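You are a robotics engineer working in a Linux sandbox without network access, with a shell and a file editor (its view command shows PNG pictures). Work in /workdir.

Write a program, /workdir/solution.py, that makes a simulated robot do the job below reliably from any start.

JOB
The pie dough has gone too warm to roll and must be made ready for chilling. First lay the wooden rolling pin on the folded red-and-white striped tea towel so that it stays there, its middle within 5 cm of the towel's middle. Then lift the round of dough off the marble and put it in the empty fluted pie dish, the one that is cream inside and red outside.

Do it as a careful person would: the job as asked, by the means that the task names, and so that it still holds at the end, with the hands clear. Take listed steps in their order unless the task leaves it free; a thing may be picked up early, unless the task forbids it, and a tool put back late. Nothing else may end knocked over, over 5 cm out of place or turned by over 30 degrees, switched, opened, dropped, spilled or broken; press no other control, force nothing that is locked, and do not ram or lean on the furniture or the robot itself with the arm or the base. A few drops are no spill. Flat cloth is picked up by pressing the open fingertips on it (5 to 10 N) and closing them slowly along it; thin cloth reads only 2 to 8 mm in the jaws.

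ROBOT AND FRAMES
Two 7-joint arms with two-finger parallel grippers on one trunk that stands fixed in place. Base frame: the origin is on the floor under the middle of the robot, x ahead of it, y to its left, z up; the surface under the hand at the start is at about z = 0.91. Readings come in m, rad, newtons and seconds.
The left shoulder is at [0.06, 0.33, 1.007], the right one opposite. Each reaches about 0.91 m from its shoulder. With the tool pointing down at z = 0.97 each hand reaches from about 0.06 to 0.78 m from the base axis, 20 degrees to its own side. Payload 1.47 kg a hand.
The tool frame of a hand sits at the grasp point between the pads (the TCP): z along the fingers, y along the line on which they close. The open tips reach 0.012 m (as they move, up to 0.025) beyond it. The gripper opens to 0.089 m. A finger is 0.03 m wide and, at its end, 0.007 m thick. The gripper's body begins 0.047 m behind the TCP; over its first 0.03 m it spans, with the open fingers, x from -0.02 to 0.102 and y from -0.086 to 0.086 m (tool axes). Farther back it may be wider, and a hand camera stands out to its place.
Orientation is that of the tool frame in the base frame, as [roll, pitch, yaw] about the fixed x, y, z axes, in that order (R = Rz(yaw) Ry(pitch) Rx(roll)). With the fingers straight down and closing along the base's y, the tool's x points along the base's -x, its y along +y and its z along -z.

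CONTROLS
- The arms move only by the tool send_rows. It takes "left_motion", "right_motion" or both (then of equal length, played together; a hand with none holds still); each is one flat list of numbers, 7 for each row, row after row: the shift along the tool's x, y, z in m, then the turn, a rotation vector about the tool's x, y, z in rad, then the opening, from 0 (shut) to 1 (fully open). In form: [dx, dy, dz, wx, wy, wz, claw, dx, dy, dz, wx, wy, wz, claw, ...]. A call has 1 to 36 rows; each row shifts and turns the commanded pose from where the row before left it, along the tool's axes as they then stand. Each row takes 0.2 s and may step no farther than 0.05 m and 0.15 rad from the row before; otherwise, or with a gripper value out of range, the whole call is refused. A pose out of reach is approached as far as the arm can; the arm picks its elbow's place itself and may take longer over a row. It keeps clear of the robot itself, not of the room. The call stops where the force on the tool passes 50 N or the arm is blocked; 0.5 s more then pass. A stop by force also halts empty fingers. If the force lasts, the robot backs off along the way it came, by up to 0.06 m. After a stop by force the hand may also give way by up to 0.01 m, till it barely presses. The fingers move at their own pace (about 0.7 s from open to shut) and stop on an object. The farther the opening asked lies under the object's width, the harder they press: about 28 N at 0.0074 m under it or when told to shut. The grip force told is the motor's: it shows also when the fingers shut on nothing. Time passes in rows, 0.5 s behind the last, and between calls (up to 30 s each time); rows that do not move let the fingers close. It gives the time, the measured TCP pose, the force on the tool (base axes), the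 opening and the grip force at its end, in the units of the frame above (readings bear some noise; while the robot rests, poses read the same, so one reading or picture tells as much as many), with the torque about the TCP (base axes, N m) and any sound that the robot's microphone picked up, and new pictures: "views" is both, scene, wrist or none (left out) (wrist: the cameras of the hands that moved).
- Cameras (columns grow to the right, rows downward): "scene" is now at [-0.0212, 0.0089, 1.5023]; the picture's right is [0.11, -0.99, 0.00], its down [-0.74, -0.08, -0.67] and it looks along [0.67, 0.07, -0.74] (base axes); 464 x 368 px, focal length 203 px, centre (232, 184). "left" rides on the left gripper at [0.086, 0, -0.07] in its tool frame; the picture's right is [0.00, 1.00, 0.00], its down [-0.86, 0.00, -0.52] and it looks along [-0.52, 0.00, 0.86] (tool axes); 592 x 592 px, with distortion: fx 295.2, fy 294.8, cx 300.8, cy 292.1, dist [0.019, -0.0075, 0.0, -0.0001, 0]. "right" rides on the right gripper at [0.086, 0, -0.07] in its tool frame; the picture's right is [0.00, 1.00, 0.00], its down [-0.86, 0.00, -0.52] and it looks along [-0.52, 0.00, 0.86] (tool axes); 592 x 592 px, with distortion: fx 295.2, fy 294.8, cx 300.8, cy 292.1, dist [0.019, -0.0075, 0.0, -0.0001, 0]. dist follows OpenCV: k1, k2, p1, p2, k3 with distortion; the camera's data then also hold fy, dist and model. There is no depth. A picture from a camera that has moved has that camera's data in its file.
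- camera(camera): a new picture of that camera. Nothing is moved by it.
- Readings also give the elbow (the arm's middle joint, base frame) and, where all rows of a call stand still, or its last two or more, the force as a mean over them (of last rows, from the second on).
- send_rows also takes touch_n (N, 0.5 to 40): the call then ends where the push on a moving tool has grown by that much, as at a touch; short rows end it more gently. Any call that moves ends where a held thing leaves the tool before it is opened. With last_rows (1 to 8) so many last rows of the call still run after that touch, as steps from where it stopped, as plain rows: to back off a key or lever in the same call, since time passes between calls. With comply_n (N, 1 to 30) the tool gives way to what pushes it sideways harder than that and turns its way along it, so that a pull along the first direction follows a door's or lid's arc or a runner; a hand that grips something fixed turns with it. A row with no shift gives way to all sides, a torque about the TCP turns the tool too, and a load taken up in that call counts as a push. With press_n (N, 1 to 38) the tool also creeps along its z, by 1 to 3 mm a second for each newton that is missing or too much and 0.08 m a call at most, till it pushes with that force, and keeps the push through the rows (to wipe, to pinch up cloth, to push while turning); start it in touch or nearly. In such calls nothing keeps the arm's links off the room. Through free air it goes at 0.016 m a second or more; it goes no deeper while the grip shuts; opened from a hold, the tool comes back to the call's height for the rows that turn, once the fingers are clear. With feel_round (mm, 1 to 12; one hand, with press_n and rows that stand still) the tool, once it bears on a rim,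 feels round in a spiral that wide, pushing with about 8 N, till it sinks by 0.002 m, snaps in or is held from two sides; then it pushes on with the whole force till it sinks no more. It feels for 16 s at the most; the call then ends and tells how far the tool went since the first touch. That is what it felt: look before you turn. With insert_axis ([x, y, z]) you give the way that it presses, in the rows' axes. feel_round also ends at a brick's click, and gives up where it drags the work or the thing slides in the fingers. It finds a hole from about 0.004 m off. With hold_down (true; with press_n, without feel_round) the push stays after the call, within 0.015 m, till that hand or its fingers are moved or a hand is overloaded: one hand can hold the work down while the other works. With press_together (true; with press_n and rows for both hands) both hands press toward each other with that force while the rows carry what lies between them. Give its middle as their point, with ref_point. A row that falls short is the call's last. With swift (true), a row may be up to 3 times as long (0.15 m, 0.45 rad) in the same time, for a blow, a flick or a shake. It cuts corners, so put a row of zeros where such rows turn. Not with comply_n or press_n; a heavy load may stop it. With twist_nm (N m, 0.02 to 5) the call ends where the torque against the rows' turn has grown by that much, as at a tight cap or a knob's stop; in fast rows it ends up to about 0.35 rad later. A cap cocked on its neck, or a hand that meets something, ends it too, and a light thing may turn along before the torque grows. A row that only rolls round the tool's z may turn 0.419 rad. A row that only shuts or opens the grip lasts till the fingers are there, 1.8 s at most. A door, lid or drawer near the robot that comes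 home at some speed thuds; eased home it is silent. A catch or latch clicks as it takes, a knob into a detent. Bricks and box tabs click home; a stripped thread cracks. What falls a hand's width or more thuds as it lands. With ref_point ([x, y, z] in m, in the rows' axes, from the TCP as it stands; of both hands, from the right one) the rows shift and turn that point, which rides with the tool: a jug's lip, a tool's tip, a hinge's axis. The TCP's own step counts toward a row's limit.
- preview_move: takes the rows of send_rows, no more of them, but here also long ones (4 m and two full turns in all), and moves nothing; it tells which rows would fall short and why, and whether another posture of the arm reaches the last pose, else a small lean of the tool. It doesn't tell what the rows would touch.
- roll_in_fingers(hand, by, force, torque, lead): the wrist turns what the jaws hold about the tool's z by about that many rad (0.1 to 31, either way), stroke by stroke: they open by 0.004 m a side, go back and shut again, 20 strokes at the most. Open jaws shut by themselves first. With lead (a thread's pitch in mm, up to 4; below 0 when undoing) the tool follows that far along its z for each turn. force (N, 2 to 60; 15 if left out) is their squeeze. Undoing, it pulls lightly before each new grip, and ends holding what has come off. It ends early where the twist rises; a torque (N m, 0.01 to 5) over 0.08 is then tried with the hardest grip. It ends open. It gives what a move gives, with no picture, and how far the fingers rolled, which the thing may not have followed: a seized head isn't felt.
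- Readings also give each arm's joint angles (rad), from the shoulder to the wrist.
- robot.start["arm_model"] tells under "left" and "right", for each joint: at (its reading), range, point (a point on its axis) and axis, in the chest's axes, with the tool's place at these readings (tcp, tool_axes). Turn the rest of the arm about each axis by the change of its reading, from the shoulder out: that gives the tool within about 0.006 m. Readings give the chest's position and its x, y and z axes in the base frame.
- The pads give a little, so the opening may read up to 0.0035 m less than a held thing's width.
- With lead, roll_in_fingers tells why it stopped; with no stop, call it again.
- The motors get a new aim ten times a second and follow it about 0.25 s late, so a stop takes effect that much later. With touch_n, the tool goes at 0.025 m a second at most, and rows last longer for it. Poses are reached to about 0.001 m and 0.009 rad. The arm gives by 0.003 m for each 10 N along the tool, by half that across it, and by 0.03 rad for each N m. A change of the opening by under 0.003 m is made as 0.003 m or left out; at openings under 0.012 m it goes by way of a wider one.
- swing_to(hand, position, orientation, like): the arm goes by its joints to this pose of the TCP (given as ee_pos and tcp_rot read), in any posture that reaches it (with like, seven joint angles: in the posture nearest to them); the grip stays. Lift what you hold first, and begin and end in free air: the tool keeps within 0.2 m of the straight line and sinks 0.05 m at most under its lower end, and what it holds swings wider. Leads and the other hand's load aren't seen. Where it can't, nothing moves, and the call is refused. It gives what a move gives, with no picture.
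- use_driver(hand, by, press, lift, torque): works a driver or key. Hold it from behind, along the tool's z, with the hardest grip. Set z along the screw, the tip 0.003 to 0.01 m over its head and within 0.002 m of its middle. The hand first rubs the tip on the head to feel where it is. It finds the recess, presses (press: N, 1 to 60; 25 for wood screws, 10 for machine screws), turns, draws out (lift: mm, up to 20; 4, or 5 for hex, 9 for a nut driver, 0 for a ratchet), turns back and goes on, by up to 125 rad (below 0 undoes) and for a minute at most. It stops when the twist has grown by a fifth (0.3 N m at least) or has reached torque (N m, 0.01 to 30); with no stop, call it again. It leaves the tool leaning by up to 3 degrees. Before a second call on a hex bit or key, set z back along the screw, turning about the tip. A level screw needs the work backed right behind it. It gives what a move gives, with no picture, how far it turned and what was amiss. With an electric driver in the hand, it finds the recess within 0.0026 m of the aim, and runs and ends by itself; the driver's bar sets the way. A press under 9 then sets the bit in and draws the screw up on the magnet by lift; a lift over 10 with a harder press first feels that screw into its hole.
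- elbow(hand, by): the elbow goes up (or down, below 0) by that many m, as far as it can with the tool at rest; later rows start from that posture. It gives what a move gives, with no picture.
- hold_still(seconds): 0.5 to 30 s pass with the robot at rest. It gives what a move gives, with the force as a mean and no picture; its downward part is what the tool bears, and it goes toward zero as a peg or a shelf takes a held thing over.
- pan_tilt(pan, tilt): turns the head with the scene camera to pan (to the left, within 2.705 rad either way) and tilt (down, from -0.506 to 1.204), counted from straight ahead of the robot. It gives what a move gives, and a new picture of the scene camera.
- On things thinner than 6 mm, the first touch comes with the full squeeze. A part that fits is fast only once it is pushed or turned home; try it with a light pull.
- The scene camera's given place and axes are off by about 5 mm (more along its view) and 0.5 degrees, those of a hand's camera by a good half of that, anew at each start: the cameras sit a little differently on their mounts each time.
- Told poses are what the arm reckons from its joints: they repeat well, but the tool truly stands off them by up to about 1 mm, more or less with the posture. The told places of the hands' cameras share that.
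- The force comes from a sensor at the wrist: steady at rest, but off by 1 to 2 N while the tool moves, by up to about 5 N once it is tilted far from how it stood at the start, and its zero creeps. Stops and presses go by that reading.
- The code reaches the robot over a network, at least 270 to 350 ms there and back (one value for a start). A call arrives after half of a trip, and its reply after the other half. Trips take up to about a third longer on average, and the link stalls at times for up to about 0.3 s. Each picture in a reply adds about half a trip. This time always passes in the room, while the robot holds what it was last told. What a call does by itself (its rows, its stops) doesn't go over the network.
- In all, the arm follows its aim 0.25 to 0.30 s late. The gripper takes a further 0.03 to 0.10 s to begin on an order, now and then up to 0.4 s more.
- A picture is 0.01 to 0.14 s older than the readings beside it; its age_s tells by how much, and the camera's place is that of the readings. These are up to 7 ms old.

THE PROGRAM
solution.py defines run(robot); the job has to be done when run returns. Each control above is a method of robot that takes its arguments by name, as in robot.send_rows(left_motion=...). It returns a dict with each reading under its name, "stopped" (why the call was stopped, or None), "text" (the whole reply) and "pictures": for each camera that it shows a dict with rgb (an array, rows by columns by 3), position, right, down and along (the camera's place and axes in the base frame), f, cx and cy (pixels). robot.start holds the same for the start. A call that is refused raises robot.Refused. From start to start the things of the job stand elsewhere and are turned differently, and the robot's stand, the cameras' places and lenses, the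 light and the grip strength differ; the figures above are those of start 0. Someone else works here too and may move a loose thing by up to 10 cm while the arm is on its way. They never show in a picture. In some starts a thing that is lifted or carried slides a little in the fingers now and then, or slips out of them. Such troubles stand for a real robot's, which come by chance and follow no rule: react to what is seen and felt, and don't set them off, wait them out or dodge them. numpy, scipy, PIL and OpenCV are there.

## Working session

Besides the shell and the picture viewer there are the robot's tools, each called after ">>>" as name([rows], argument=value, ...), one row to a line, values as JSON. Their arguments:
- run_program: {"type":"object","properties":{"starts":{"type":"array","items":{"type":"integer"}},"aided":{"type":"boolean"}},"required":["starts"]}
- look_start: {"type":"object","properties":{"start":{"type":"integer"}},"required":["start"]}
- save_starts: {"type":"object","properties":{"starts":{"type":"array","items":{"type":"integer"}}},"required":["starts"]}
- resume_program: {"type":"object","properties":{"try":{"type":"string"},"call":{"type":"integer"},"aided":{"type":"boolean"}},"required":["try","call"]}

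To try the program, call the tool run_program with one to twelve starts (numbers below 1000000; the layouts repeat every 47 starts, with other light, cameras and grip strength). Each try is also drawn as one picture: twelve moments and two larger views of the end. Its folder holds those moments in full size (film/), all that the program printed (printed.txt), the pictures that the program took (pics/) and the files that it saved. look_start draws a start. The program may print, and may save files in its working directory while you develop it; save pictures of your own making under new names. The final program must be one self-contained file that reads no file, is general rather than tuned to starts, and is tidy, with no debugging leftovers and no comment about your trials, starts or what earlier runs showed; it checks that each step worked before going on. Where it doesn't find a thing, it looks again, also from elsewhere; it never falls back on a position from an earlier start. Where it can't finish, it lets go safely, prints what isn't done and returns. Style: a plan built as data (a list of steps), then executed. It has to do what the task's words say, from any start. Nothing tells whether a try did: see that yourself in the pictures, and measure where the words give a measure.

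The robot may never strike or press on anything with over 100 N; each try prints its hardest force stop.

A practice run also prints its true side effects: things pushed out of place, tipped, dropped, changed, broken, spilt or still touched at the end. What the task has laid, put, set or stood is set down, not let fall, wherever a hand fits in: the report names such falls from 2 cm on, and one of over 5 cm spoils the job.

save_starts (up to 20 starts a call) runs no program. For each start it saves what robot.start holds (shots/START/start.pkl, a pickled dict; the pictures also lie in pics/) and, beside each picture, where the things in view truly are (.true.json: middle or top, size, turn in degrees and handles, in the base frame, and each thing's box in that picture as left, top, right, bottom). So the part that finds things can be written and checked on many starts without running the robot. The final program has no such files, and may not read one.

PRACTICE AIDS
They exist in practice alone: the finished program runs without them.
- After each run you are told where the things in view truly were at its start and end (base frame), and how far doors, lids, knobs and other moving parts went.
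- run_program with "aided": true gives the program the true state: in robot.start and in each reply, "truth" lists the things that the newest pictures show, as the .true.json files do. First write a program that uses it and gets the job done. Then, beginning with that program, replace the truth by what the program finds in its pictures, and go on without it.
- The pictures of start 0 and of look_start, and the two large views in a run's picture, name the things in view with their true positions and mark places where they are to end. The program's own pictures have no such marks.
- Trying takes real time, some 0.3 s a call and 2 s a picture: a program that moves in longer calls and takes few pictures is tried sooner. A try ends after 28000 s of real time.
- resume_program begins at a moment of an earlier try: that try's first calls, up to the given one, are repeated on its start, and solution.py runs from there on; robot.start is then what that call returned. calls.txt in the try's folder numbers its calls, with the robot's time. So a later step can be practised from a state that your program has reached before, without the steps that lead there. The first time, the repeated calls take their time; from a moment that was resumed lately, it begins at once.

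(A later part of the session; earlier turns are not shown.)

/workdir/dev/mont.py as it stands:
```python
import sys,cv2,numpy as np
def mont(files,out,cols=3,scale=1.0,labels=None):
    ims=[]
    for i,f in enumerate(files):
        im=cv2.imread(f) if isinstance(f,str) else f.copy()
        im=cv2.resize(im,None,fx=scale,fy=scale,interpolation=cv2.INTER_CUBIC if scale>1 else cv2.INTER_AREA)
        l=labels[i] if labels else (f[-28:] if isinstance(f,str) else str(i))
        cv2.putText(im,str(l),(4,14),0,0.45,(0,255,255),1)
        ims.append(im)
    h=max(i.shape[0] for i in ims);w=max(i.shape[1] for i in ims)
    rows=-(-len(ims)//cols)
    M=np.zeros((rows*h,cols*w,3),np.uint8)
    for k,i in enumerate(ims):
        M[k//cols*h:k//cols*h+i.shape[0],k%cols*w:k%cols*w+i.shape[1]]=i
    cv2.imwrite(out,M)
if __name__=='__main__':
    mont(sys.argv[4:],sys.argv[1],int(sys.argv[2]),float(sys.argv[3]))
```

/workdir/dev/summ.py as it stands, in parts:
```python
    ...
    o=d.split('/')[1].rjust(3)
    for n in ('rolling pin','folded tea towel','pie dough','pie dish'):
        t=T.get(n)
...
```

View /workdir/dev/m1.png

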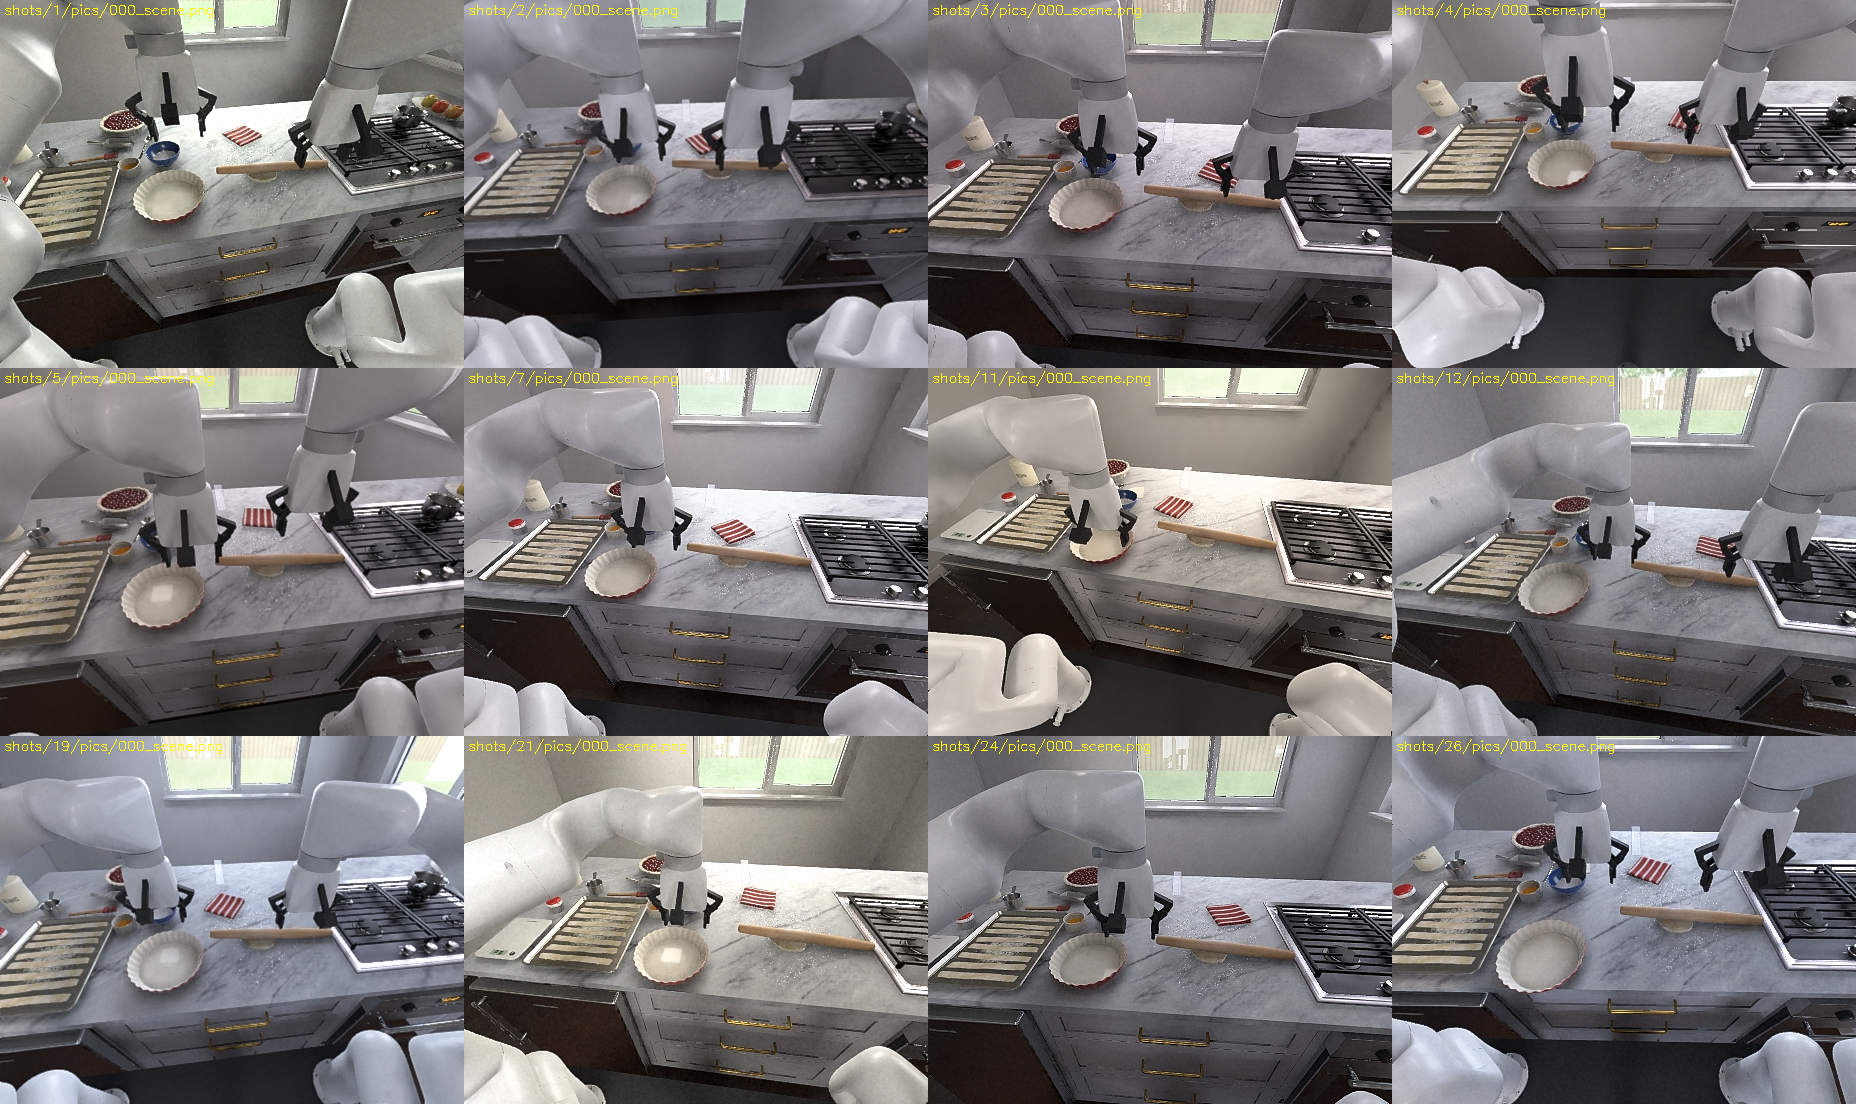

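View /workdir/dev/m2.png

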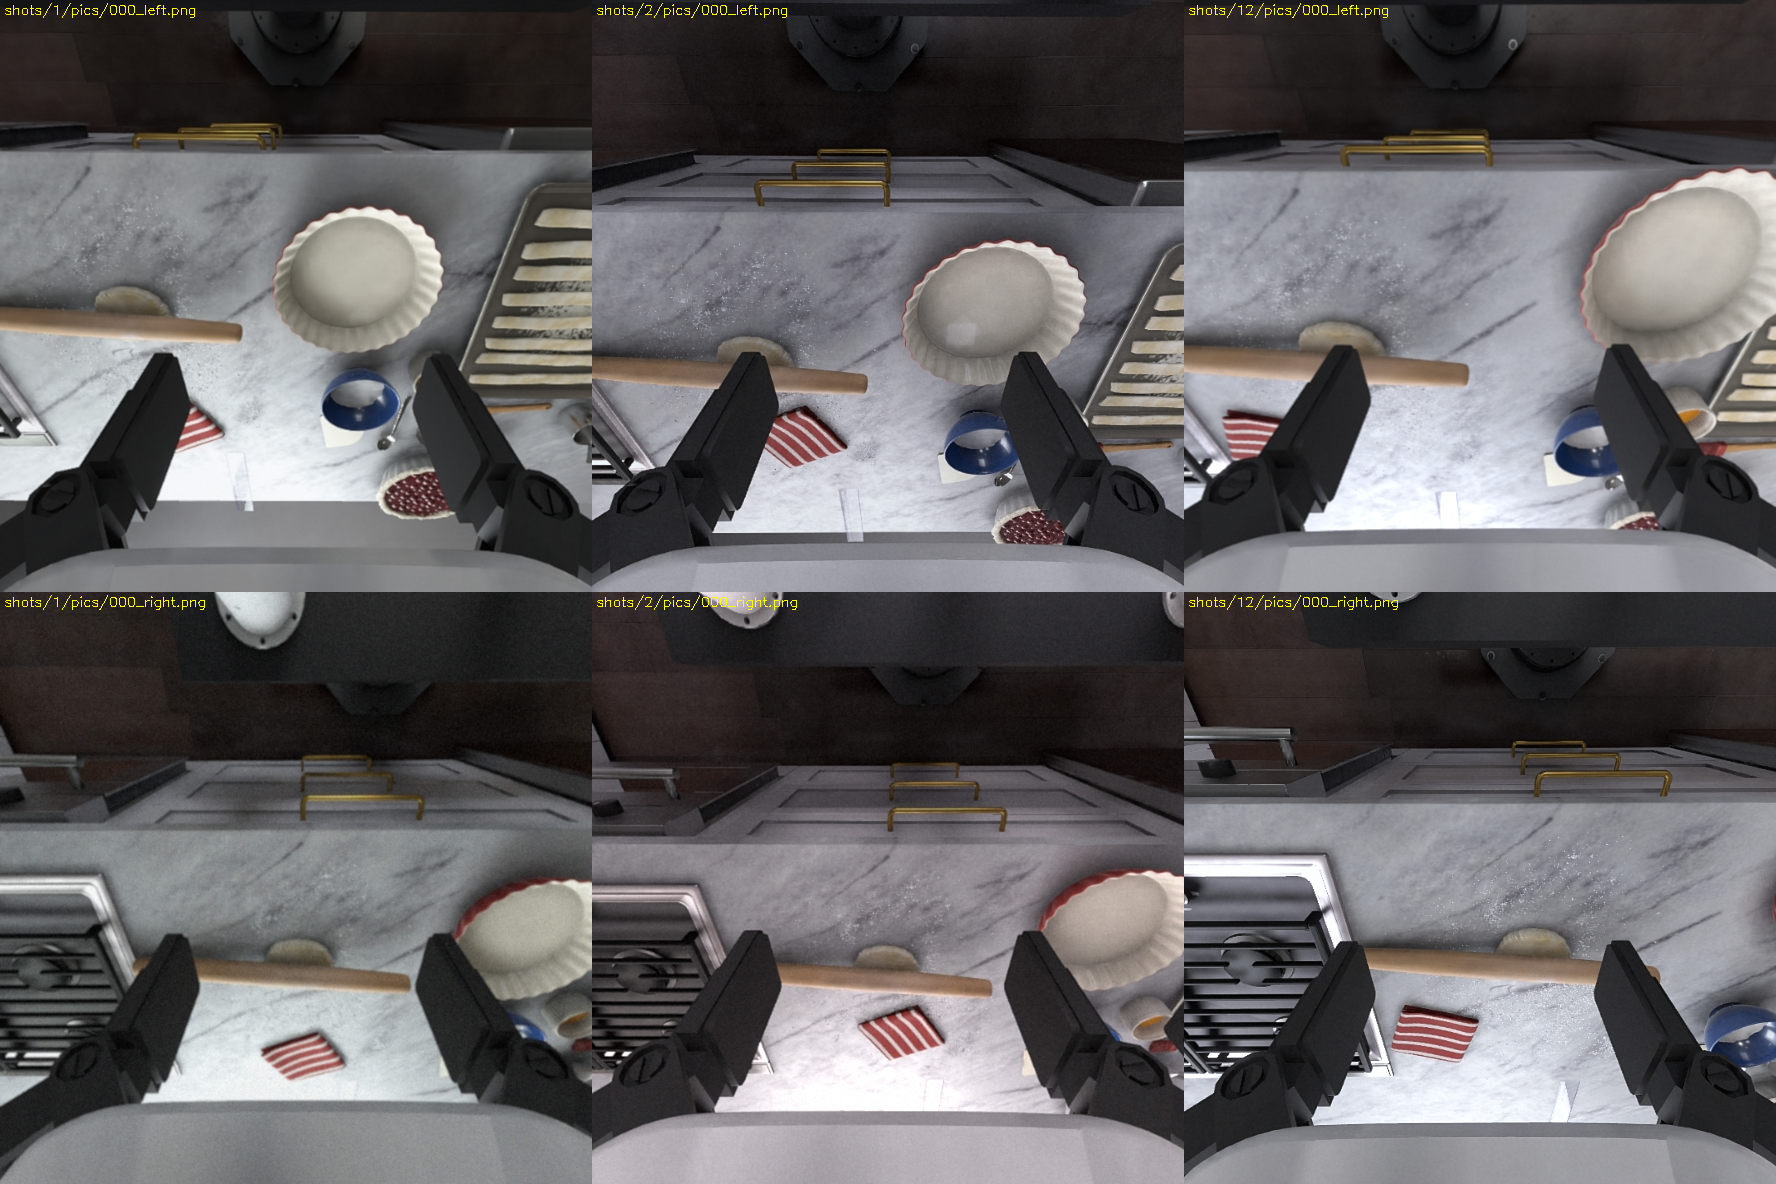

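```bash
cd /workdir && cat > dev/common.py <<'E'
import json,glob,pickle,numpy as np,cv2
def load(n):
    s=pickle.load(open(f'/workdir/shots/{n}/start.pkl','rb'))
    T={}
    for c in ('scene','left','right'):
        for t in json.load(open(f'/workdir/shots/{n}/pics/000_{c}.true.json'))['things']:
            T.setdefault(t['name'],t)
    return s,T
def starts(): return sorted(int(p.split('/')[-1]) for p in glob.glob('/workdir/shots/*'))
def loadpic(path):
    p=json.load(open(path.replace('.png','.json')))
    p={k:(np.array(v) if isinstance(v,list) else v) for k,v in p.items()}
    p['rgb']=cv2.imread(path)[:,:,::-1].copy()
    return p
def project(p,X):
    d=np.asarray(X,float)-p['position']
    z=d@p['along']; z=np.where(z>1e-3,z,np.nan)
    x=d@p['right']/z;y=d@p['down']/z
    if 'dist' in p:
        k1,k2,p1,p2,k3=p['dist'];r2=x*x+y*y;g=1+k1*r2+k2*r2*r2+k3*r2**3
        g=np.where(r2<4,g,np.nan)
        x,y=x*g+2*p1*x*y+p2*(r2+2*x*x),y*g+p1*(r2+2*y*y)+2*p2*x*y
    return np.stack([p['f']*x+p['cx'],p.get('fy',p['f'])*y+p['cy']],-1)
def top(p,x0,x1,y0,y1,z=0.91,res=0.002):
    xs=np.arange(x1,x0,-res);ys=np.arange(y1,y0,-res)
    X,Y=np.meshgrid(xs,ys,indexing='ij')
    uv=np.nan_to_num(project(p,np.stack([X,Y,np.full_like(X,z)],-1)),nan=-10).astype(np.float32)
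    return cv2.remap(p['rgb'],uv[...,0],uv[...,1],cv2.INTER_LINEAR)
E
cat > dev/t1.py <<'E'
import sys;sys.path.insert(0,'dev')
from common import *
from mont import mont
ims=[];L=[]
for n,c in ((21,'scene'),(1,'left'),(12,'right'),(7,'scene')):
    s,T=load(n);d=np.array(T['pie dough']['centre'])
    im=top(s['pictures'][c],d[0]-.4,d[0]+.7,d[1]-.7,d[1]+1.0)[:,:,::-1].copy()
    for k in range(-4,8): 
        r=int((.7-k*.1)/.002);cv2.line(im,(0,r),(im.shape[1],r),(0,160,0),1);cv2.putText(im,f'{k/10}',(0,r),0,.4,(0,255,255))
    for k in range(-7,11): 
        r=int((1.0-k*.1)/.002);cv2.line(im,(r,0),(r,im.shape[0]),(0,160,0),1);cv2.putText(im,f'{k/10}',(r,im.shape[0]-5),0,.4,(0,255,255))
    ims.append(im);L.append(f'{n} {c}')
mont(ims,'dev/m1.png',2,1,L)
for n in starts():
    s,T=load(n);d=np.array(T['pie dough']['centre'])
    t=np.array(T['folded tea towel']['centre']);di=np.array(T['pie dish']['centre'])
    sh=lambda p:(np.hypot(p[0]-.06,p[1]-.33).round(3),np.hypot(p[0]-.06,p[1]+.33).round(3))
    print(n,(t-d)[:2].round(3),(di-d)[:2].round(3),'towel L/R',*sh(t),'dough',*sh(d),'dish',*sh(di))
E
python3 dev/t1.py
```

```text
0 [0.289 0.173] [-0.164  0.379] towel L/R 0.825 0.897 dough 0.648 0.561 dish 0.339 0.715
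1 [0.323 0.01 ] [-0.076  0.381] towel L/R 1.06 0.877 dough 0.822 0.554 dish 0.528 0.643
2 [0.222 0.037] [-0.114  0.38 ] towel L/R 0.926 0.858 dough 0.757 0.635 dish 0.494 0.759
3 [ 0.192 -0.119] [-0.067  0.392] towel L/R 0.912 0.756 dough 0.687 0.606 dish 0.485 0.805
4 [ 0.243 -0.171] [-0.083  0.381] towel L/R 1.014 0.796 dough 0.718 0.587 dish 0.475 0.747
5 [ 0.338 -0.043] [-0.104  0.366] towel L/R 1.033 0.842 dough 0.751 0.512 dish 0.442 0.614
6 [0.26  0.043] [-0.087  0.377] towel L/R 0.891 0.864 dough 0.687 0.606 dish 0.466 0.781
7 [ 0.205 -0.001] [-0.143  0.419] towel L/R 0.905 0.845 dough 0.728 0.652 dish 0.459 0.812
8 [ 0.226 -0.156] [-0.138  0.39 ] towel L/R 0.962 0.784 dough 0.687 0.606 dish 0.414 0.763
10 [ 0.296 -0.003] [-0.089  0.438] towel L/R 0.976 0.804 dough 0.751 0.512 dish 0.43 0.679
11 [0.227 0.157] [-0.122  0.404] towel L/R 0.853 0.947 dough 0.701 0.673 dish 0.482 0.853
12 [ 0.236 -0.192] [-0.141  0.465] towel L/R 1.022 0.788 dough 0.718 0.587 dish 0.411 0.783
13 [0.22  0.054] [-0.115  0.407] towel L/R 0.85 0.83 dough 0.687 0.606 dish 0.437 0.79
14 [0.273 0.142] [-0.082  0.349] towel L/R 0.867 0.914 dough 0.687 0.606 dish 0.474 0.762
15 [0.257 0.003] [-0.077  0.378] towel L/R 0.861 0.8 dough 0.648 0.561 dish 0.426 0.759
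16 [0.174 0.1  ] [-0.098  0.456] towel L/R 0.835 0.852 dough 0.728 0.652 dish 0.506 0.868
17 [0.255 0.104] [-0.119  0.411] towel L/R 0.882 0.863 dough 0.718 0.587 dish 0.436 0.75
18 [ 0.274 -0.205] [-0.1    0.379] towel L/R 1.029 0.827 dough 0.687 0.606 dish 0.453 0.775
19 [0.238 0.118] [-0.082  0.349] towel L/R 0.793 0.741 dough 0.681 0.477 dish 0.403 0.622
20 [0.236 0.061] [-0.108  0.438] towel L/R 0.842 0.867 dough 0.658 0.629 dish 0.451 0.862
21 [0.296 0.083] [-0.137  0.432] towel L/R 0.998 0.859 dough 0.822 0.554 dish 0.451 0.637
22 [0.33  0.165] [-0.119  0.385] towel L/R 0.921 0.873 dough 0.751 0.512 dish 0.421 0.619
23 [ 0.22  -0.007] [-0.161  0.366] towel L/R 0.921 0.857 dough 0.728 0.652 dish 0.443 0.758
24 [ 0.269 -0.111] [-0.092  0.42 ] towel L/R 1.041 0.876 dough 0.757 0.635 dish 0.511 0.804
25 [ 0.292 -0.17 ] [-0.162  0.382] towel L/R 0.996 0.854 dough 0.658 0.629 dish 0.391 0.787
26 [0.309 0.074] [-0.166  0.423] towel L/R 0.877 0.794 dough 0.681 0.477 dish 0.299 0.641
27 [ 0.26  -0.056] [-0.061  0.349] towel L/R 0.868 0.8 dough 0.617 0.585 dish 0.441 0.785
28 [ 0.245 -0.144] [-0.129  0.396] towel L/R 0.97 0.804 dough 0.687 0.606 dish 0.423 0.773
29 [ 0.273 -0.007] [-0.079  0.381] towel L/R 0.973 0.837 dough 0.751 0.572 dish 0.49 0.712
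```

View /workdir/dev/m1.png

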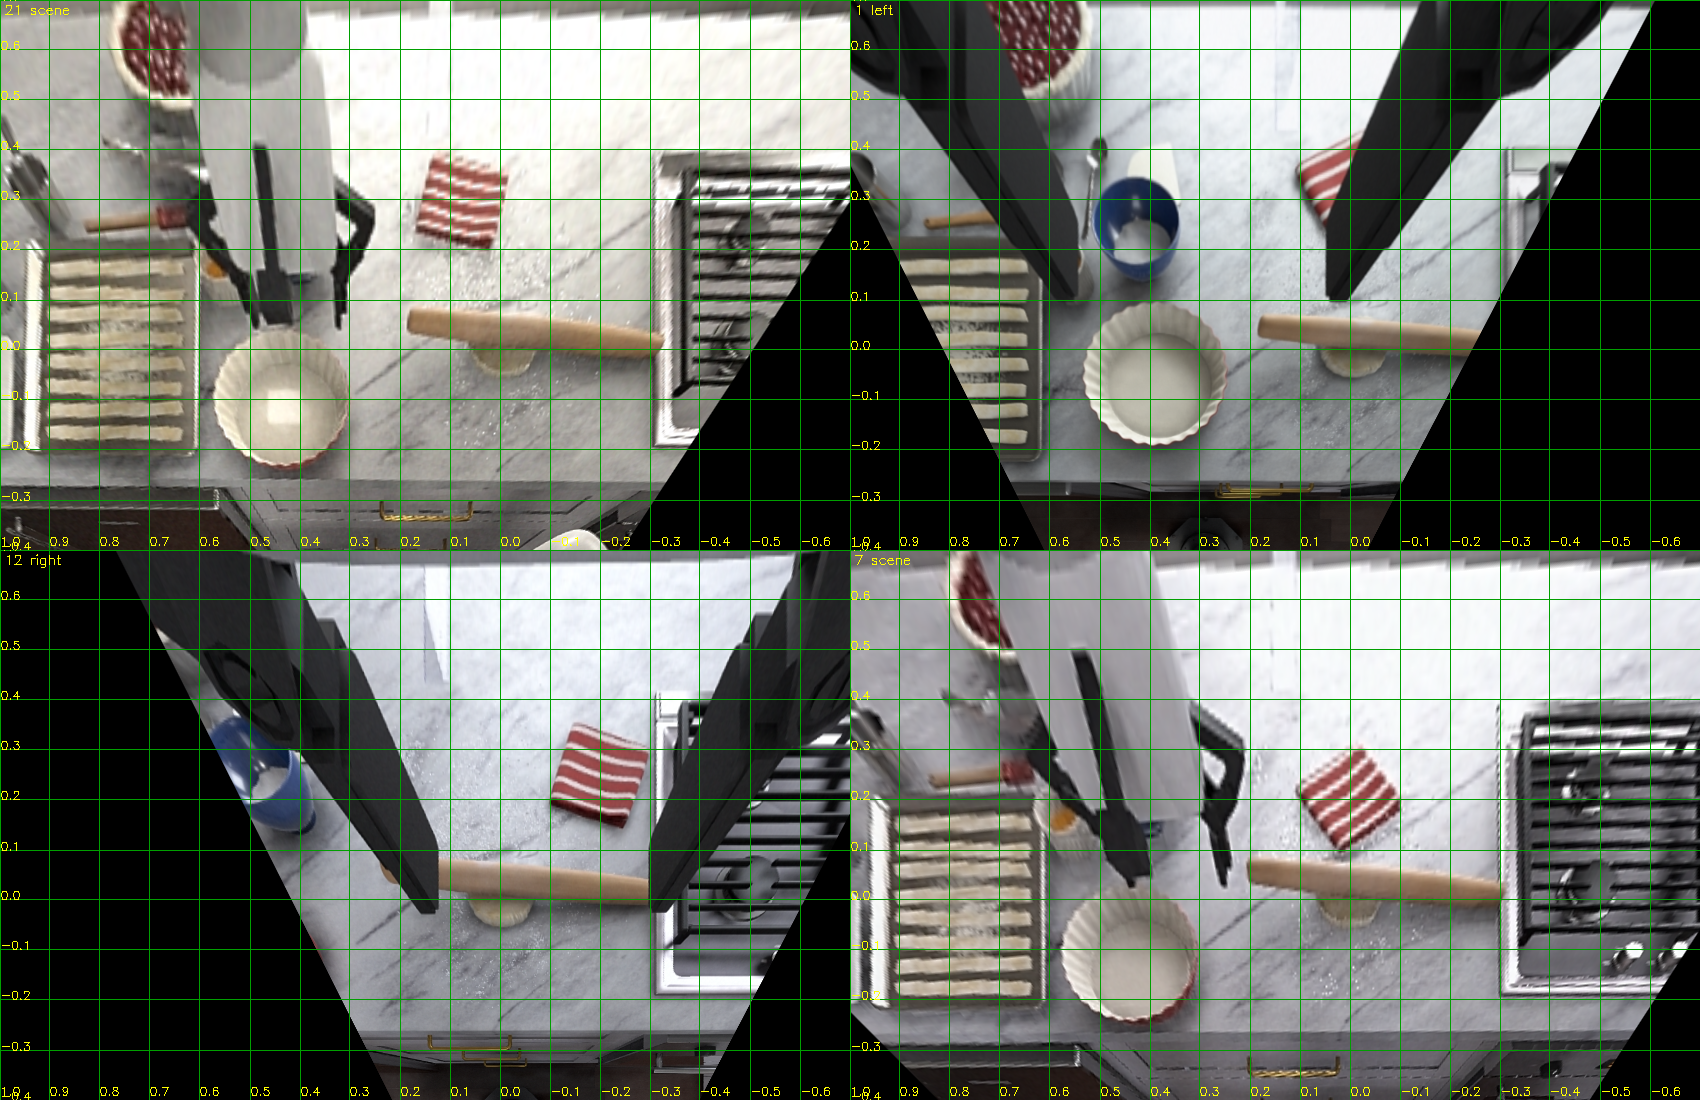

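```bash
cd /workdir && cat > dev/lib0.py <<'E'
import numpy as np, cv2, json
from scipy.spatial.transform import Rotation as Rot
UP=np.array([0,0,1.])
def heading(a): return np.array([np.cos(a),np.sin(a),0.])
def tool(az,pitch=0.,roll=0.):
    """camera side toward az, fingers leaning toward az by pitch, rolled about the horizontal az axis"""
    u=heading(az)
    z=-UP*np.cos(pitch)+u*np.sin(pitch); x=u*np.cos(pitch)+UP*np.sin(pitch)
    R=np.column_stack([x,np.cross(z,x),z])
    return Rot.from_rotvec(u*roll).as_matrix()@R
class Bot:
    def __init__(s,robot):
        s.r=robot;s.last=dict(robot.start);s.claw={'left':1.,'right':1.};s.truth={}
        s.note(robot.start)
    def note(s,rep):
        for k,v in rep.items(): s.last[k]=v
        tr=rep.get('truth')
        if tr:
            if isinstance(tr,dict): tr=tr.get('things',tr)
            for t in tr: s.truth[t['name']]=t
        return rep
    def pose(s,h):
        return np.array(s.last[h+'_ee_pos']),Rot.from_euler('xyz',s.last[h+'_tcp_rot']).as_matrix()
    def rows(s,h,way,step=.045,turn=.14,claw=None):
        p,R=s.pose(h);out=[]
        claw=s.claw[h] if claw is None else claw
        for q,Q in way:
            q=np.array(q,float)
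            w=Rot.from_matrix(R.T@Q).as_rotvec()
            n=max(1,int(np.ceil(max(np.linalg.norm(q-p)/step,np.linalg.norm(w)/turn))))
            d=(q-p)/n;dR=Rot.from_rotvec(w/n).as_matrix()
            for i in range(n):
                out.append([*(R.T@d),*(w/n),claw]);R=R@dR
            p=q
        return out
    def send(s,h,rows,**kw):
        for i in range(0,len(rows),36):
            k=dict(kw)
            if i+36<len(rows): k.pop('views',None)
            rep=s.note(s.r.send_rows(**{h+'_motion':[float(v) for r in rows[i:i+36] for v in r]},**k))
            s.claw[h]=rows[min(i+35,len(rows)-1)][6]
            if rep['stopped']: break
        s.show(h,rep)
        return rep
    def show(s,h,rep):
        print('t',rep['time'],h,'p',rep[h+'_ee_pos'],'r',rep[h+'_tcp_rot'],'F',rep[h+'_ft_force'],'M',rep[h+'_moment'],'w',rep[h+'_gripper_width'],'g',rep[h+'_grasp_force'],'q',rep[h+'_joint angles'],'STOP',rep['stopped'])
    def go(s,h,way,step=.045,turn=.14,claw=None,**kw):
        rep=s.send(h,s.rows(h,way,step,turn,claw),**kw)
        p,R=s.pose(h)
        print('    err',(p-way[-1][0]).round(4),np.linalg.norm(Rot.from_matrix(R.T@way[-1][1]).as_rotvec()).round(3))
        return rep
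    def grip(s,h,c,n=1,**kw):
        c0=s.claw[h]
        return s.send(h,[[0]*6+[c0+(c-c0)*(i+1)/n] for i in range(n)],**kw)
E
cat dev/lib0.py > solution.py; cat >> solution.py <<'E'
def run(robot):
    b=Bot(robot);D=np.radians
    print(robot.start.get('truth'))
    b.go('left',[((0.25,0.48,1.25),tool(D(180)))])
    pin=np.array(b.truth['rolling pin']['centre']);tw=np.array(b.truth['folded tea towel']['centre'])
    h='right'
    p,R=b.pose(h)
    way=[((0.45,-0.3,1.25),tool(D(270))),((0.5,-0.25,1.22),tool(D(360)))]
    print(robot.preview_move(right_motion=[float(v) for r in b.rows(h,way) for v in r]))
    rep=b.go(h,way,views='both')
    print(rep['text'])
    b.go(h,[(pin+[0,-.0,.2],tool(D(90),D(10)))],views='both')
    G=tool(D(89),D(36)+D(4))
    g=pin+[0,0,.009]
    b.go(h,[(g-G[:,2]*.08,G)],views='both')
    b.go(h,[(g,G)],step=.02,views='both')
    b.grip(h,0.,views='both')
    b.go(h,[(g+[0,0,.05],tool(D(89),D(36)))],step=.015,views='both')
    b.show(h,b.note(robot.hold_still(seconds=1)))
    print(b.truth['rolling pin'],b.truth['pie dough'])
    P=tool(D(45),D(36),D(0))
    t=tw+[-.02,-.015,0];t[2]=0.927+.0205+.009
    way=[(t+[0,0,.03],P)]
    print(robot.preview_move(right_motion=[float(v) for r in b.rows(h,way) for v in r])['text'])
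    b.go(h,way,step=.03,turn=.1,views='both')
    b.show(h,b.note(robot.hold_still(seconds=1)))
    print(b.truth['rolling pin'])
    rep=b.go(h,[(t-[0,0,.01],P)],step=.004,touch_n=2.5,views='both')
    print(rep['text'])
    print(b.truth['rolling pin'])
    b.grip(h,.75,n=5,views='both')
    print(b.truth['rolling pin'])
    p,R=b.pose(h)
    b.go(h,[(p-R[:,2]*.08,R)],step=.02,views='both')
    print(b.truth['rolling pin'])
    d=np.array(b.truth['pie dough']['centre'])
    b.go(h,[(d+[0,0,.2],tool(0))],claw=1.,views='both')
    b.go(h,[(d+[0,0,.08],tool(0))],views='both')
    b.go(h,[(d+[-.04,0,.04],tool(0))],views='both')
    print(b.truth['rolling pin'],b.truth['pie dough'])
E
```

```text
(no output)
```

>>> run_program(starts=[15], aided=true)

```text
start 15: the program ran to its end; ended at 39 s after 18 calls; force stops 0; side effects: pressed on worktop with the arm or base; picture: runs/003_start15/film.png
truly, at the start (base frame, m): rolling pin middle [0.564, -0.131, 0.942], turned -92.0 degrees; folded tea towel middle [0.819, -0.076, 0.918], turned 89.0 degrees; pie dough middle [0.562, -0.079, 0.918]; pie dish middle [0.485, 0.299, 0.932], turned -87.0 degrees
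truly, at the end (base frame, m): rolling pin middle [0.563, -0.131, 0.942], turned -92.0 degrees; folded tea towel middle [0.819, -0.076, 0.918], turned 89.0 degrees; pie dough middle [0.562, -0.079, 0.918]; pie dish middle [0.485, 0.299, 0.932], turned -87.0 degrees; baking unit top drawer middle [0.531, 0.04, 0.744], slid to 0.0 (shut 0.0, open 0.42); pastry strip middle [0.386, 0.696, 0.916]; pastry strip middle [0.433, 0.696, 0.916]
truly, parts that move: baking unit top drawer slides from 0 (shut) to 420 (open) mm: 0 at the start, 0 to 0 on the way, 0 at the end
ight_ft_force: [0.2, -0.3, -0.2]
right_moment: [0.05, 0.03, 0.02]
right_gripper_width: 0.0
right_grasp_force: 22.8
right_joint angles: [2.438, -1.642, -0.869, 1.66, -1.415, 1.74, -0.426]
right_elbow: [0.3108, -0.49, 1.0201]
right joints allow a turn about the tool's z of: [3.491, -2.618]
the right forearm leant on something, up to 53 N
chest position: [0.0001, 0.0001, 1.0068]
chest axes: [[1.0, 0.0, 0.0], [0.0, 1.0, 0.0], [0.0, 0.0, 1.0]]
head pan, tilt: [0.115, 0.7]
hardest press of base, trunk or arm so far: 263 N
stops so far: 5
stopped in row 7 (right hand): the arm was blocked (forearm on something outside); the commanded pose is now the measured one
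{'name': 'rolling pin', 'centre': [0.564, -0.131, 0.942], 'size': [0.5, 0.041, 0.041], 'yaw': -92.0, 'tilt': 4, 'foot_top_z': [0.905, 0.979]}
t 29.9 right p [0.6087, -0.1501, 1.0702] r [3.034, -0.546, 1.457] F [0.3, -0.3, 0.0] M [0.03, 0.04, 0.01] w 0.0668 g 0.1 q [2.438, -1.641, -0.869, 1.66, -1.415, 1.74, -0.426] STOP None
{'name': 'rolling pin', 'centre': [0.564, -0.131, 0.942], 'size': [0.5, 0.041, 0.041], 'yaw': -92.0, 'tilt': 4, 'foot_top_z': [0.905, 0.979]}
t 32.0 right p [0.5952, -0.1903, 1.138] r [3.034, -0.546, 1.457] F [0.5, 0.0, -0.2] M [0.01, 0.06, 0.02] w 0.0668 g 0.1 q [2.419, -1.515, -0.771, 1.539, -1.312, 1.843, -0.456] STOP None
    err [-0.0003 -0.0001 -0.0002] 0.0
{'name': 'rolling pin', 'centre': [0.564, -0.131, 0.942], 'size': [0.5, 0.041, 0.041], 'yaw': -92.0, 'tilt': 4, 'foot_top_z': [0.905, 0.979]}
t 35.4 right p [0.5616, -0.0795, 1.1186] r [-3.138, -0.004, -0.004] F [0.6, 0.0, -0.1] M [0.0, 0.07, -0.01] w 0.0888 g 0.0 q [2.887, -1.065, -1.185, 1.08, -1.248, 2.112, 1.021] STOP None
    err [-0.0004 -0.0005  0.0006] 0.007
t 37.1 right p [0.5614, -0.0786, 0.9979] r [-3.142, 0.002, 0.009] F [0.0, -0.5, -0.1] M [0.07, 0.0, 0.01] w 0.0888 g 0.0 q [2.71, -1.299, -1.215, 1.475, -1.312, 1.939, 1.134] STOP None
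    err [-0.0006  0.0004 -0.0001] 0.009
t 38.7 right p [0.5218, -0.0794, 0.958] r [-3.142, 0.001, -0.002] F [0.0, -0.4, -0.4] M [0.06, 0.01, 0.01] w 0.0888 g 0.1 q [2.599, -1.365, -1.227, 1.723, -1.304, 1.871, 1.258] STOP None
    err [-0.0002 -0.0004 -0.    ] 0.002
{'name': 'rolling pin', 'centre': [0.563, -0.131, 0.942], 'size': [0.5, 0.041, 0.041], 'yaw': -92.0, 'tilt': 4, 'foot_top_z': [0.905, 0.978]} {'name': 'pie dough', 'centre': [0.562, -0.079, 0.918], 'corners': [[0.613, -0.112, 0.918], [0.589, -0.017, 0.915], [0.52, -0.035, 0.918], [0.525, -0.129, 0.915]], 'top_z': 0.927}
```

```bash
cd /workdir && ls runs/003_start15 runs/003_start15/* | head -70; cut -c1-420 runs/003_start15/printed.txt | head -75; cat runs/003_start15/calls.txt | cut -c1-200
```

```text
runs/003_start15/calls.txt
runs/003_start15/film.png
runs/003_start15/printed.txt
runs/003_start15/solution.py

runs/003_start15:
calls.txt
film
film.png
pics
printed.txt
solution.py

runs/003_start15/film:
00_0s.png
01_6s.png
02_11s.png
03_15s.png
04_17s.png
05_19s.png
06_23s.png
07_30s.png
08_32s.png
09_37s.png
10_39s.png
11_39s.png

runs/003_start15/pics:
000_left.json
000_left.png
000_right.json
000_right.png
000_scene.json
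000_scene.png
003_right.json
003_right.png
003_scene.json
003_scene.png
004_right.json
004_right.png
004_scene.json
004_scene.png
005_right.json
005_right.png
005_scene.json
005_scene.png
006_right.json
006_right.png
006_scene.json
006_scene.png
007_right.json
007_right.png
007_scene.json
007_scene.png
008_right.json
008_right.png
008_scene.json
008_scene.png
011_right.json
011_right.png
011_scene.json
011_scene.png
014_right.json
014_right.png
014_scene.json
014_scene.png
015_right.json
015_right.png
015_scene.json
015_scene.png
[{'name': 'rolling pin', 'centre': [0.564, -0.131, 0.942], 'size': [0.5, 0.041, 0.041], 'yaw': -92.0, 'tilt': 4, 'foot_top_z': [0.905, 0.979]}, {'name': 'folded tea towel', 'centre': [0.819, -0.076, 0.918], 'size': [0.158, 0.164, 0.017], 'yaw': 89.0, 'tilt': 0, 'foot_top_z': [0.909, 0.927]}, {'name': 'pie dough', 'centre': [0.562, -0.079, 0.918], 'corners': [[0.613, -0.112, 0.918], [0.589, -0.017, 0.915], [0.52, -0.0
t 3.0 left p [0.251, 0.4794, 1.25] r [-3.142, 0.0, 3.14] F [0.0, 0.0, -0.1] M [0.01, 0.01, 0.0] w 0.0888 g 0.0 q [1.107, -0.988, -0.489, 1.611, -0.595, 2.367, -2.77] STOP None
    err [ 0.001  -0.0006  0.    ] 0.002
{'stopped': None, 'text': 'right hand would fall short: row 10, 11, 12, 13, 14, 15, 16, 17, 18, 19, 20, 21, 22, 23, 24 (row 10: joint 7 at its end (1 is at the shoulder); short by 0.015 m and 0.14 rad; another posture of the arm reaches the last pose)', 'right hand would fall short': 'row 10, 11, 12, 13, 14, 15, 16, 17, 18, 19, 20, 21, 22, 23, 24 (row 10: joint 7 at its end (1 is at the shoulder); short by 0.015 m an
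t 6.3 right p [0.4284, -0.2567, 1.2416] r [3.14, -0.002, -1.988] F [-0.1, -0.3, -0.3] M [0.04, -0.01, -0.01] w 0.0888 g 0.0 q [2.67, -1.152, -0.464, 1.248, -1.265, 2.702, -3.061] STOP None
    err [-0.0716 -0.0067  0.0216] 1.988
time: 6.3
left_ee_pos: [0.2507, 0.4789, 1.2502]
left_tcp_rot: [-3.142, 0.002, 3.141]
left_ft_force: [0.1, -0.1, -0.1]
left_moment: [0.02, 0.02, 0.0]
left_gripper_width: 0.0888
left_grasp_force: 0.0
left_joint angles: [1.107, -0.988, -0.487, 1.611, -0.593, 2.367, -2.77]
left_elbow: [-0.016, 0.5369, 1.2071]
right_ee_pos: [0.4284, -0.2567, 1.2416]
right_tcp_rot: [3.14, -0.002, -1.988]
right_ft_force: [-0.1, -0.3, -0.3]
right_moment: [0.04, -0.01, -0.01]
right_gripper_width: 0.0888
right_grasp_force: 0.0
right_joint angles: [2.67, -1.152, -0.464, 1.248, -1.265, 2.702, -3.061]
right_elbow: [0.292, -0.4221, 1.1691]
right hand out of reach, approached as far as the arm can: row 10 (row 10: joint 7 at its end (1 is at the shoulder); short by 0.015 m and 0.14 rad)
right joints allow a turn about the tool's z of: [6.283, 0.0]
chest position: [0.0002, 0.0001, 1.0068]
chest axes: [[1.0, 0.0001, 0.0], [-0.0001, 1.0, 0.0], [0.0, 0.0, 1.0]]
head pan, tilt: [0.115, 0.7]
t 11.4 right p [0.5645, -0.1316, 1.1427] r [3.142, -0.173, 1.565] F [0.0, -0.4, 0.2] M [0.04, 0.01, 0.02] w 0.0888 g 0.0 q [2.721, -1.203, -0.93, 1.187, -1.286, 2.135, -0.543] STOP None
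    err [ 0.0005 -0.0006  0.0007] 0.006
t 13.9 right p [0.5648, -0.1673, 1.0791] r [3.068, -0.525, 1.586] F [0.6, -1.1, -0.5] M [0.1, 0.05, 0.02] w 0.0888 g 0.1 q [2.405, -1.653, -0.81, 1.698, -1.302, 1.854, -0.501] STOP stopped in row 4 (right hand): the arm was blocked (forearm on something outside); the commanded pose is now the measured one
    err [0.0017 0.0151 0.0668] 0.184
t 15.4 right p [0.5634, -0.1649, 1.081] r [3.056, -0.527, 1.595] F [0.0, -0.3, 0.0] M [0.04, 0.01, -0.01] w 0.0888 g 0.1 q [2.416, -1.665, -0.794, 1.709, -1.319, 1.861, -0.496] STOP stopped in row 2 (right hand): the arm was blocked (forearm on something outside); the commanded pose is now the measured one
    err [-0.0006 -0.0339  0.13  ] 0.185
t 17.3 right p [0.5633, -0.1648, 1.0812] r [3.056, -0.527, 1.595] F [0.0, -0.2, -0.2] M [0.03, 0.01, 0.0] w 0.0 g 22.7 q [2.416, -1.665, -0.794, 1.709, -1.319, 1.861, -0.496] STOP None
t 18.9 right p [0.5617, -0.1615, 1.0821] r [3.044, -0.529, 1.604] F [-0.1, 0.0, 0.6] M [-0.04, 0.01, 0.0] w 0.0 g 22.1 q [2.412, -1.665, -0.798, 1.723, -1.319, 1.848, -0.494] STOP stopped in row 3 (right hand): the arm was blocked (forearm on something outside); the commanded pose is now the measured one
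    err [-0.0023 -0.0305  0.0811] 0.129
t 21.0 right p [0.5616, -0.1613, 1.0821] r [3.044, -0.529, 1.604] F [0.0, 0.0, 0.2] M [-0.02, 0.0, 0.01] w 0.0 g 22.6 q [2.412, -1.665, -0.798, 1.723, -1.319, 1.848, -0.494] STOP None
{'name': 'rolling pin', 'centre': [0.564, -0.131, 0.942], 'size': [0.5, 0.041, 0.041], 'yaw': -92.0, 'tilt': 4, 'foot_top_z': [0.905, 0.979]} {'name': 'pie dough', 'centre': [0.562, -0.079, 0.918], 'corners': [[0.613, -0.112, 0.918], [0.589, -0.017, 0.915], [0.52, -0.035, 0.918], [0.525, -0.129, 0.915]], 'top_z': 0.927}
every row is in reach
t 22.7 right p [0.5928, -0.1541, 1.0733] r [3.047, -0.54, 1.499] F [0.0, -0.1, -0.2] M [0.02, 0.01, -0.01] w 0.0 g 22.4 q [2.433, -1.651, -0.843, 1.676, -1.382, 1.785, -0.447] STOP stopped in row 3 (right hand): the arm was blocked (forearm on something outside); the commanded pose is now the measured one
    err [-0.2062 -0.0631  0.0868] 0.671
t 24.9 right p [0.5925, -0.1539, 1.0737] r [3.047, -0.54, 1.501] F [0.0, -0.2, -0.3] M [0.03, 0.0, 0.01] w 0.0 g 22.8 q [2.433, -1.651, -0.841, 1.677, -1.382, 1.785, -0.445] STOP None
{'name': 'rolling pin', 'centre': [0.564, -0.131, 0.942], 'size': [0.5, 0.041, 0.041], 'yaw': -92.0, 'tilt': 4, 'foot_top_z': [0.905, 0.979]}
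t 27.0 right p [0.6089, -0.1503, 1.0698] r [3.034, -0.546, 1.457] F [0.2, -0.3, -0.2] M [0.05, 0.03, 0.02] w 0.0 g 22.8 q [2.438, -1.642, -0.869, 1.66, -1.415, 1.74, -0.426] STOP stopped in row 7 (right hand): the arm was blocked (forearm on something outside); the commanded pose is now the measured one
    err [-0.1901 -0.0593  0.1233] 0.623
time: 27.0
left_ee_pos: [0.2507, 0.4768, 1.2504]
left_tcp_rot: [3.138, 0.0, 3.138]
left_ft_force: [0.0, 0.3, 0.0]
left_moment: [-0.04, 0.01, -0.01]
left_gripper_width: 0.0888
left_grasp_force: 0.1
left_joint angles: [1.107, -0.986, -0.483, 1.613, -0.592, 2.365, -2.768]
left_elbow: [-0.0159, 0.5361, 1.2079]
right_ee_pos: [0.6089, -0.1503, 1.0698]
right_tcp_rot: [3.034, -0.546, 1.457]
right_ft_force: [0.2, -0.3, -0.2]
right_moment: [0.05, 0.03, 0.02]
right_gripper_width: 0.0
right_grasp_force: 22.8
right_joint angles: [2.438, -1.642, -0.869, 1.66, -1.415, 1.74, -0.426]
right_elbow: [0.3108, -0.49, 1.0201]
right joints allow a turn about the tool's z of: [3.491, -2.618]
the right forearm leant on something, up to 53 N
chest position: [0.0001, 0.0001, 1.0068]
chest axes: [[1.0, 0.0, 0.0], [0.0, 1.0, 0.0], [0.0, 0.0, 1.0]]
head pan, tilt: [0.115, 0.7]
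hardest press of base, trunk or arm so far: 263 N
stops so far: 5
stopped in row 7 (right hand): the arm was blocked (forearm on something outside); the commanded pose is now the measured one
{'name': 'rolling pin', 'centre': [0.564, -0.131, 0.942], 'size': [0.5, 0.041, 0.041], 'yaw': -92.0, 'tilt': 4, 'foot_top_z': [0.905, 0.979]}
t 29.9 right p [0.6087, -0.1501, 1.0702] r [3.034, -0.546, 1.457] F [0.3, -0.3, 0.0] M [0.03, 0.04, 0.01] w 0.0668 g 0.1 q [2.438, -1.641, -0.869, 1.66, -1.415, 1.74, -0.426] STOP None
{'name': 'rolling pin', 'centre': [0.564, -0.131, 0.942], 'size': [0.5, 0.041, 0.041], 'yaw': -92.0, 'tilt': 4, 'foot_top_z': [0.905, 0.979]}
t 32.0 right p [0.5952, -0.1903, 1.138] r [3.034, -0.546, 1.457] F [0.5, 0.0, -0.2] M [0.01, 0.06, 0.02] w 0.0668 g 0.1 q [2.419, -1.515, -0.771, 1.539, -1.312, 1.843, -0.456] STOP None
1 3.0 s send_rows
2 3.2 s preview_move
3 6.3 s send_rows
4 11.4 s send_rows
5 13.9 s send_rows
6 15.4 s send_rows
7 17.3 s send_rows
8 18.9 s send_rows
9 21.0 s hold_still
10 21.4 s preview_move
11 22.7 s send_rows
12 24.9 s hold_still
13 27.0 s send_rows
14 29.9 s send_rows
15 32.0 s send_rows
16 35.4 s send_rows
17 37.1 s send_rows
18 38.7 s send_rows
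```

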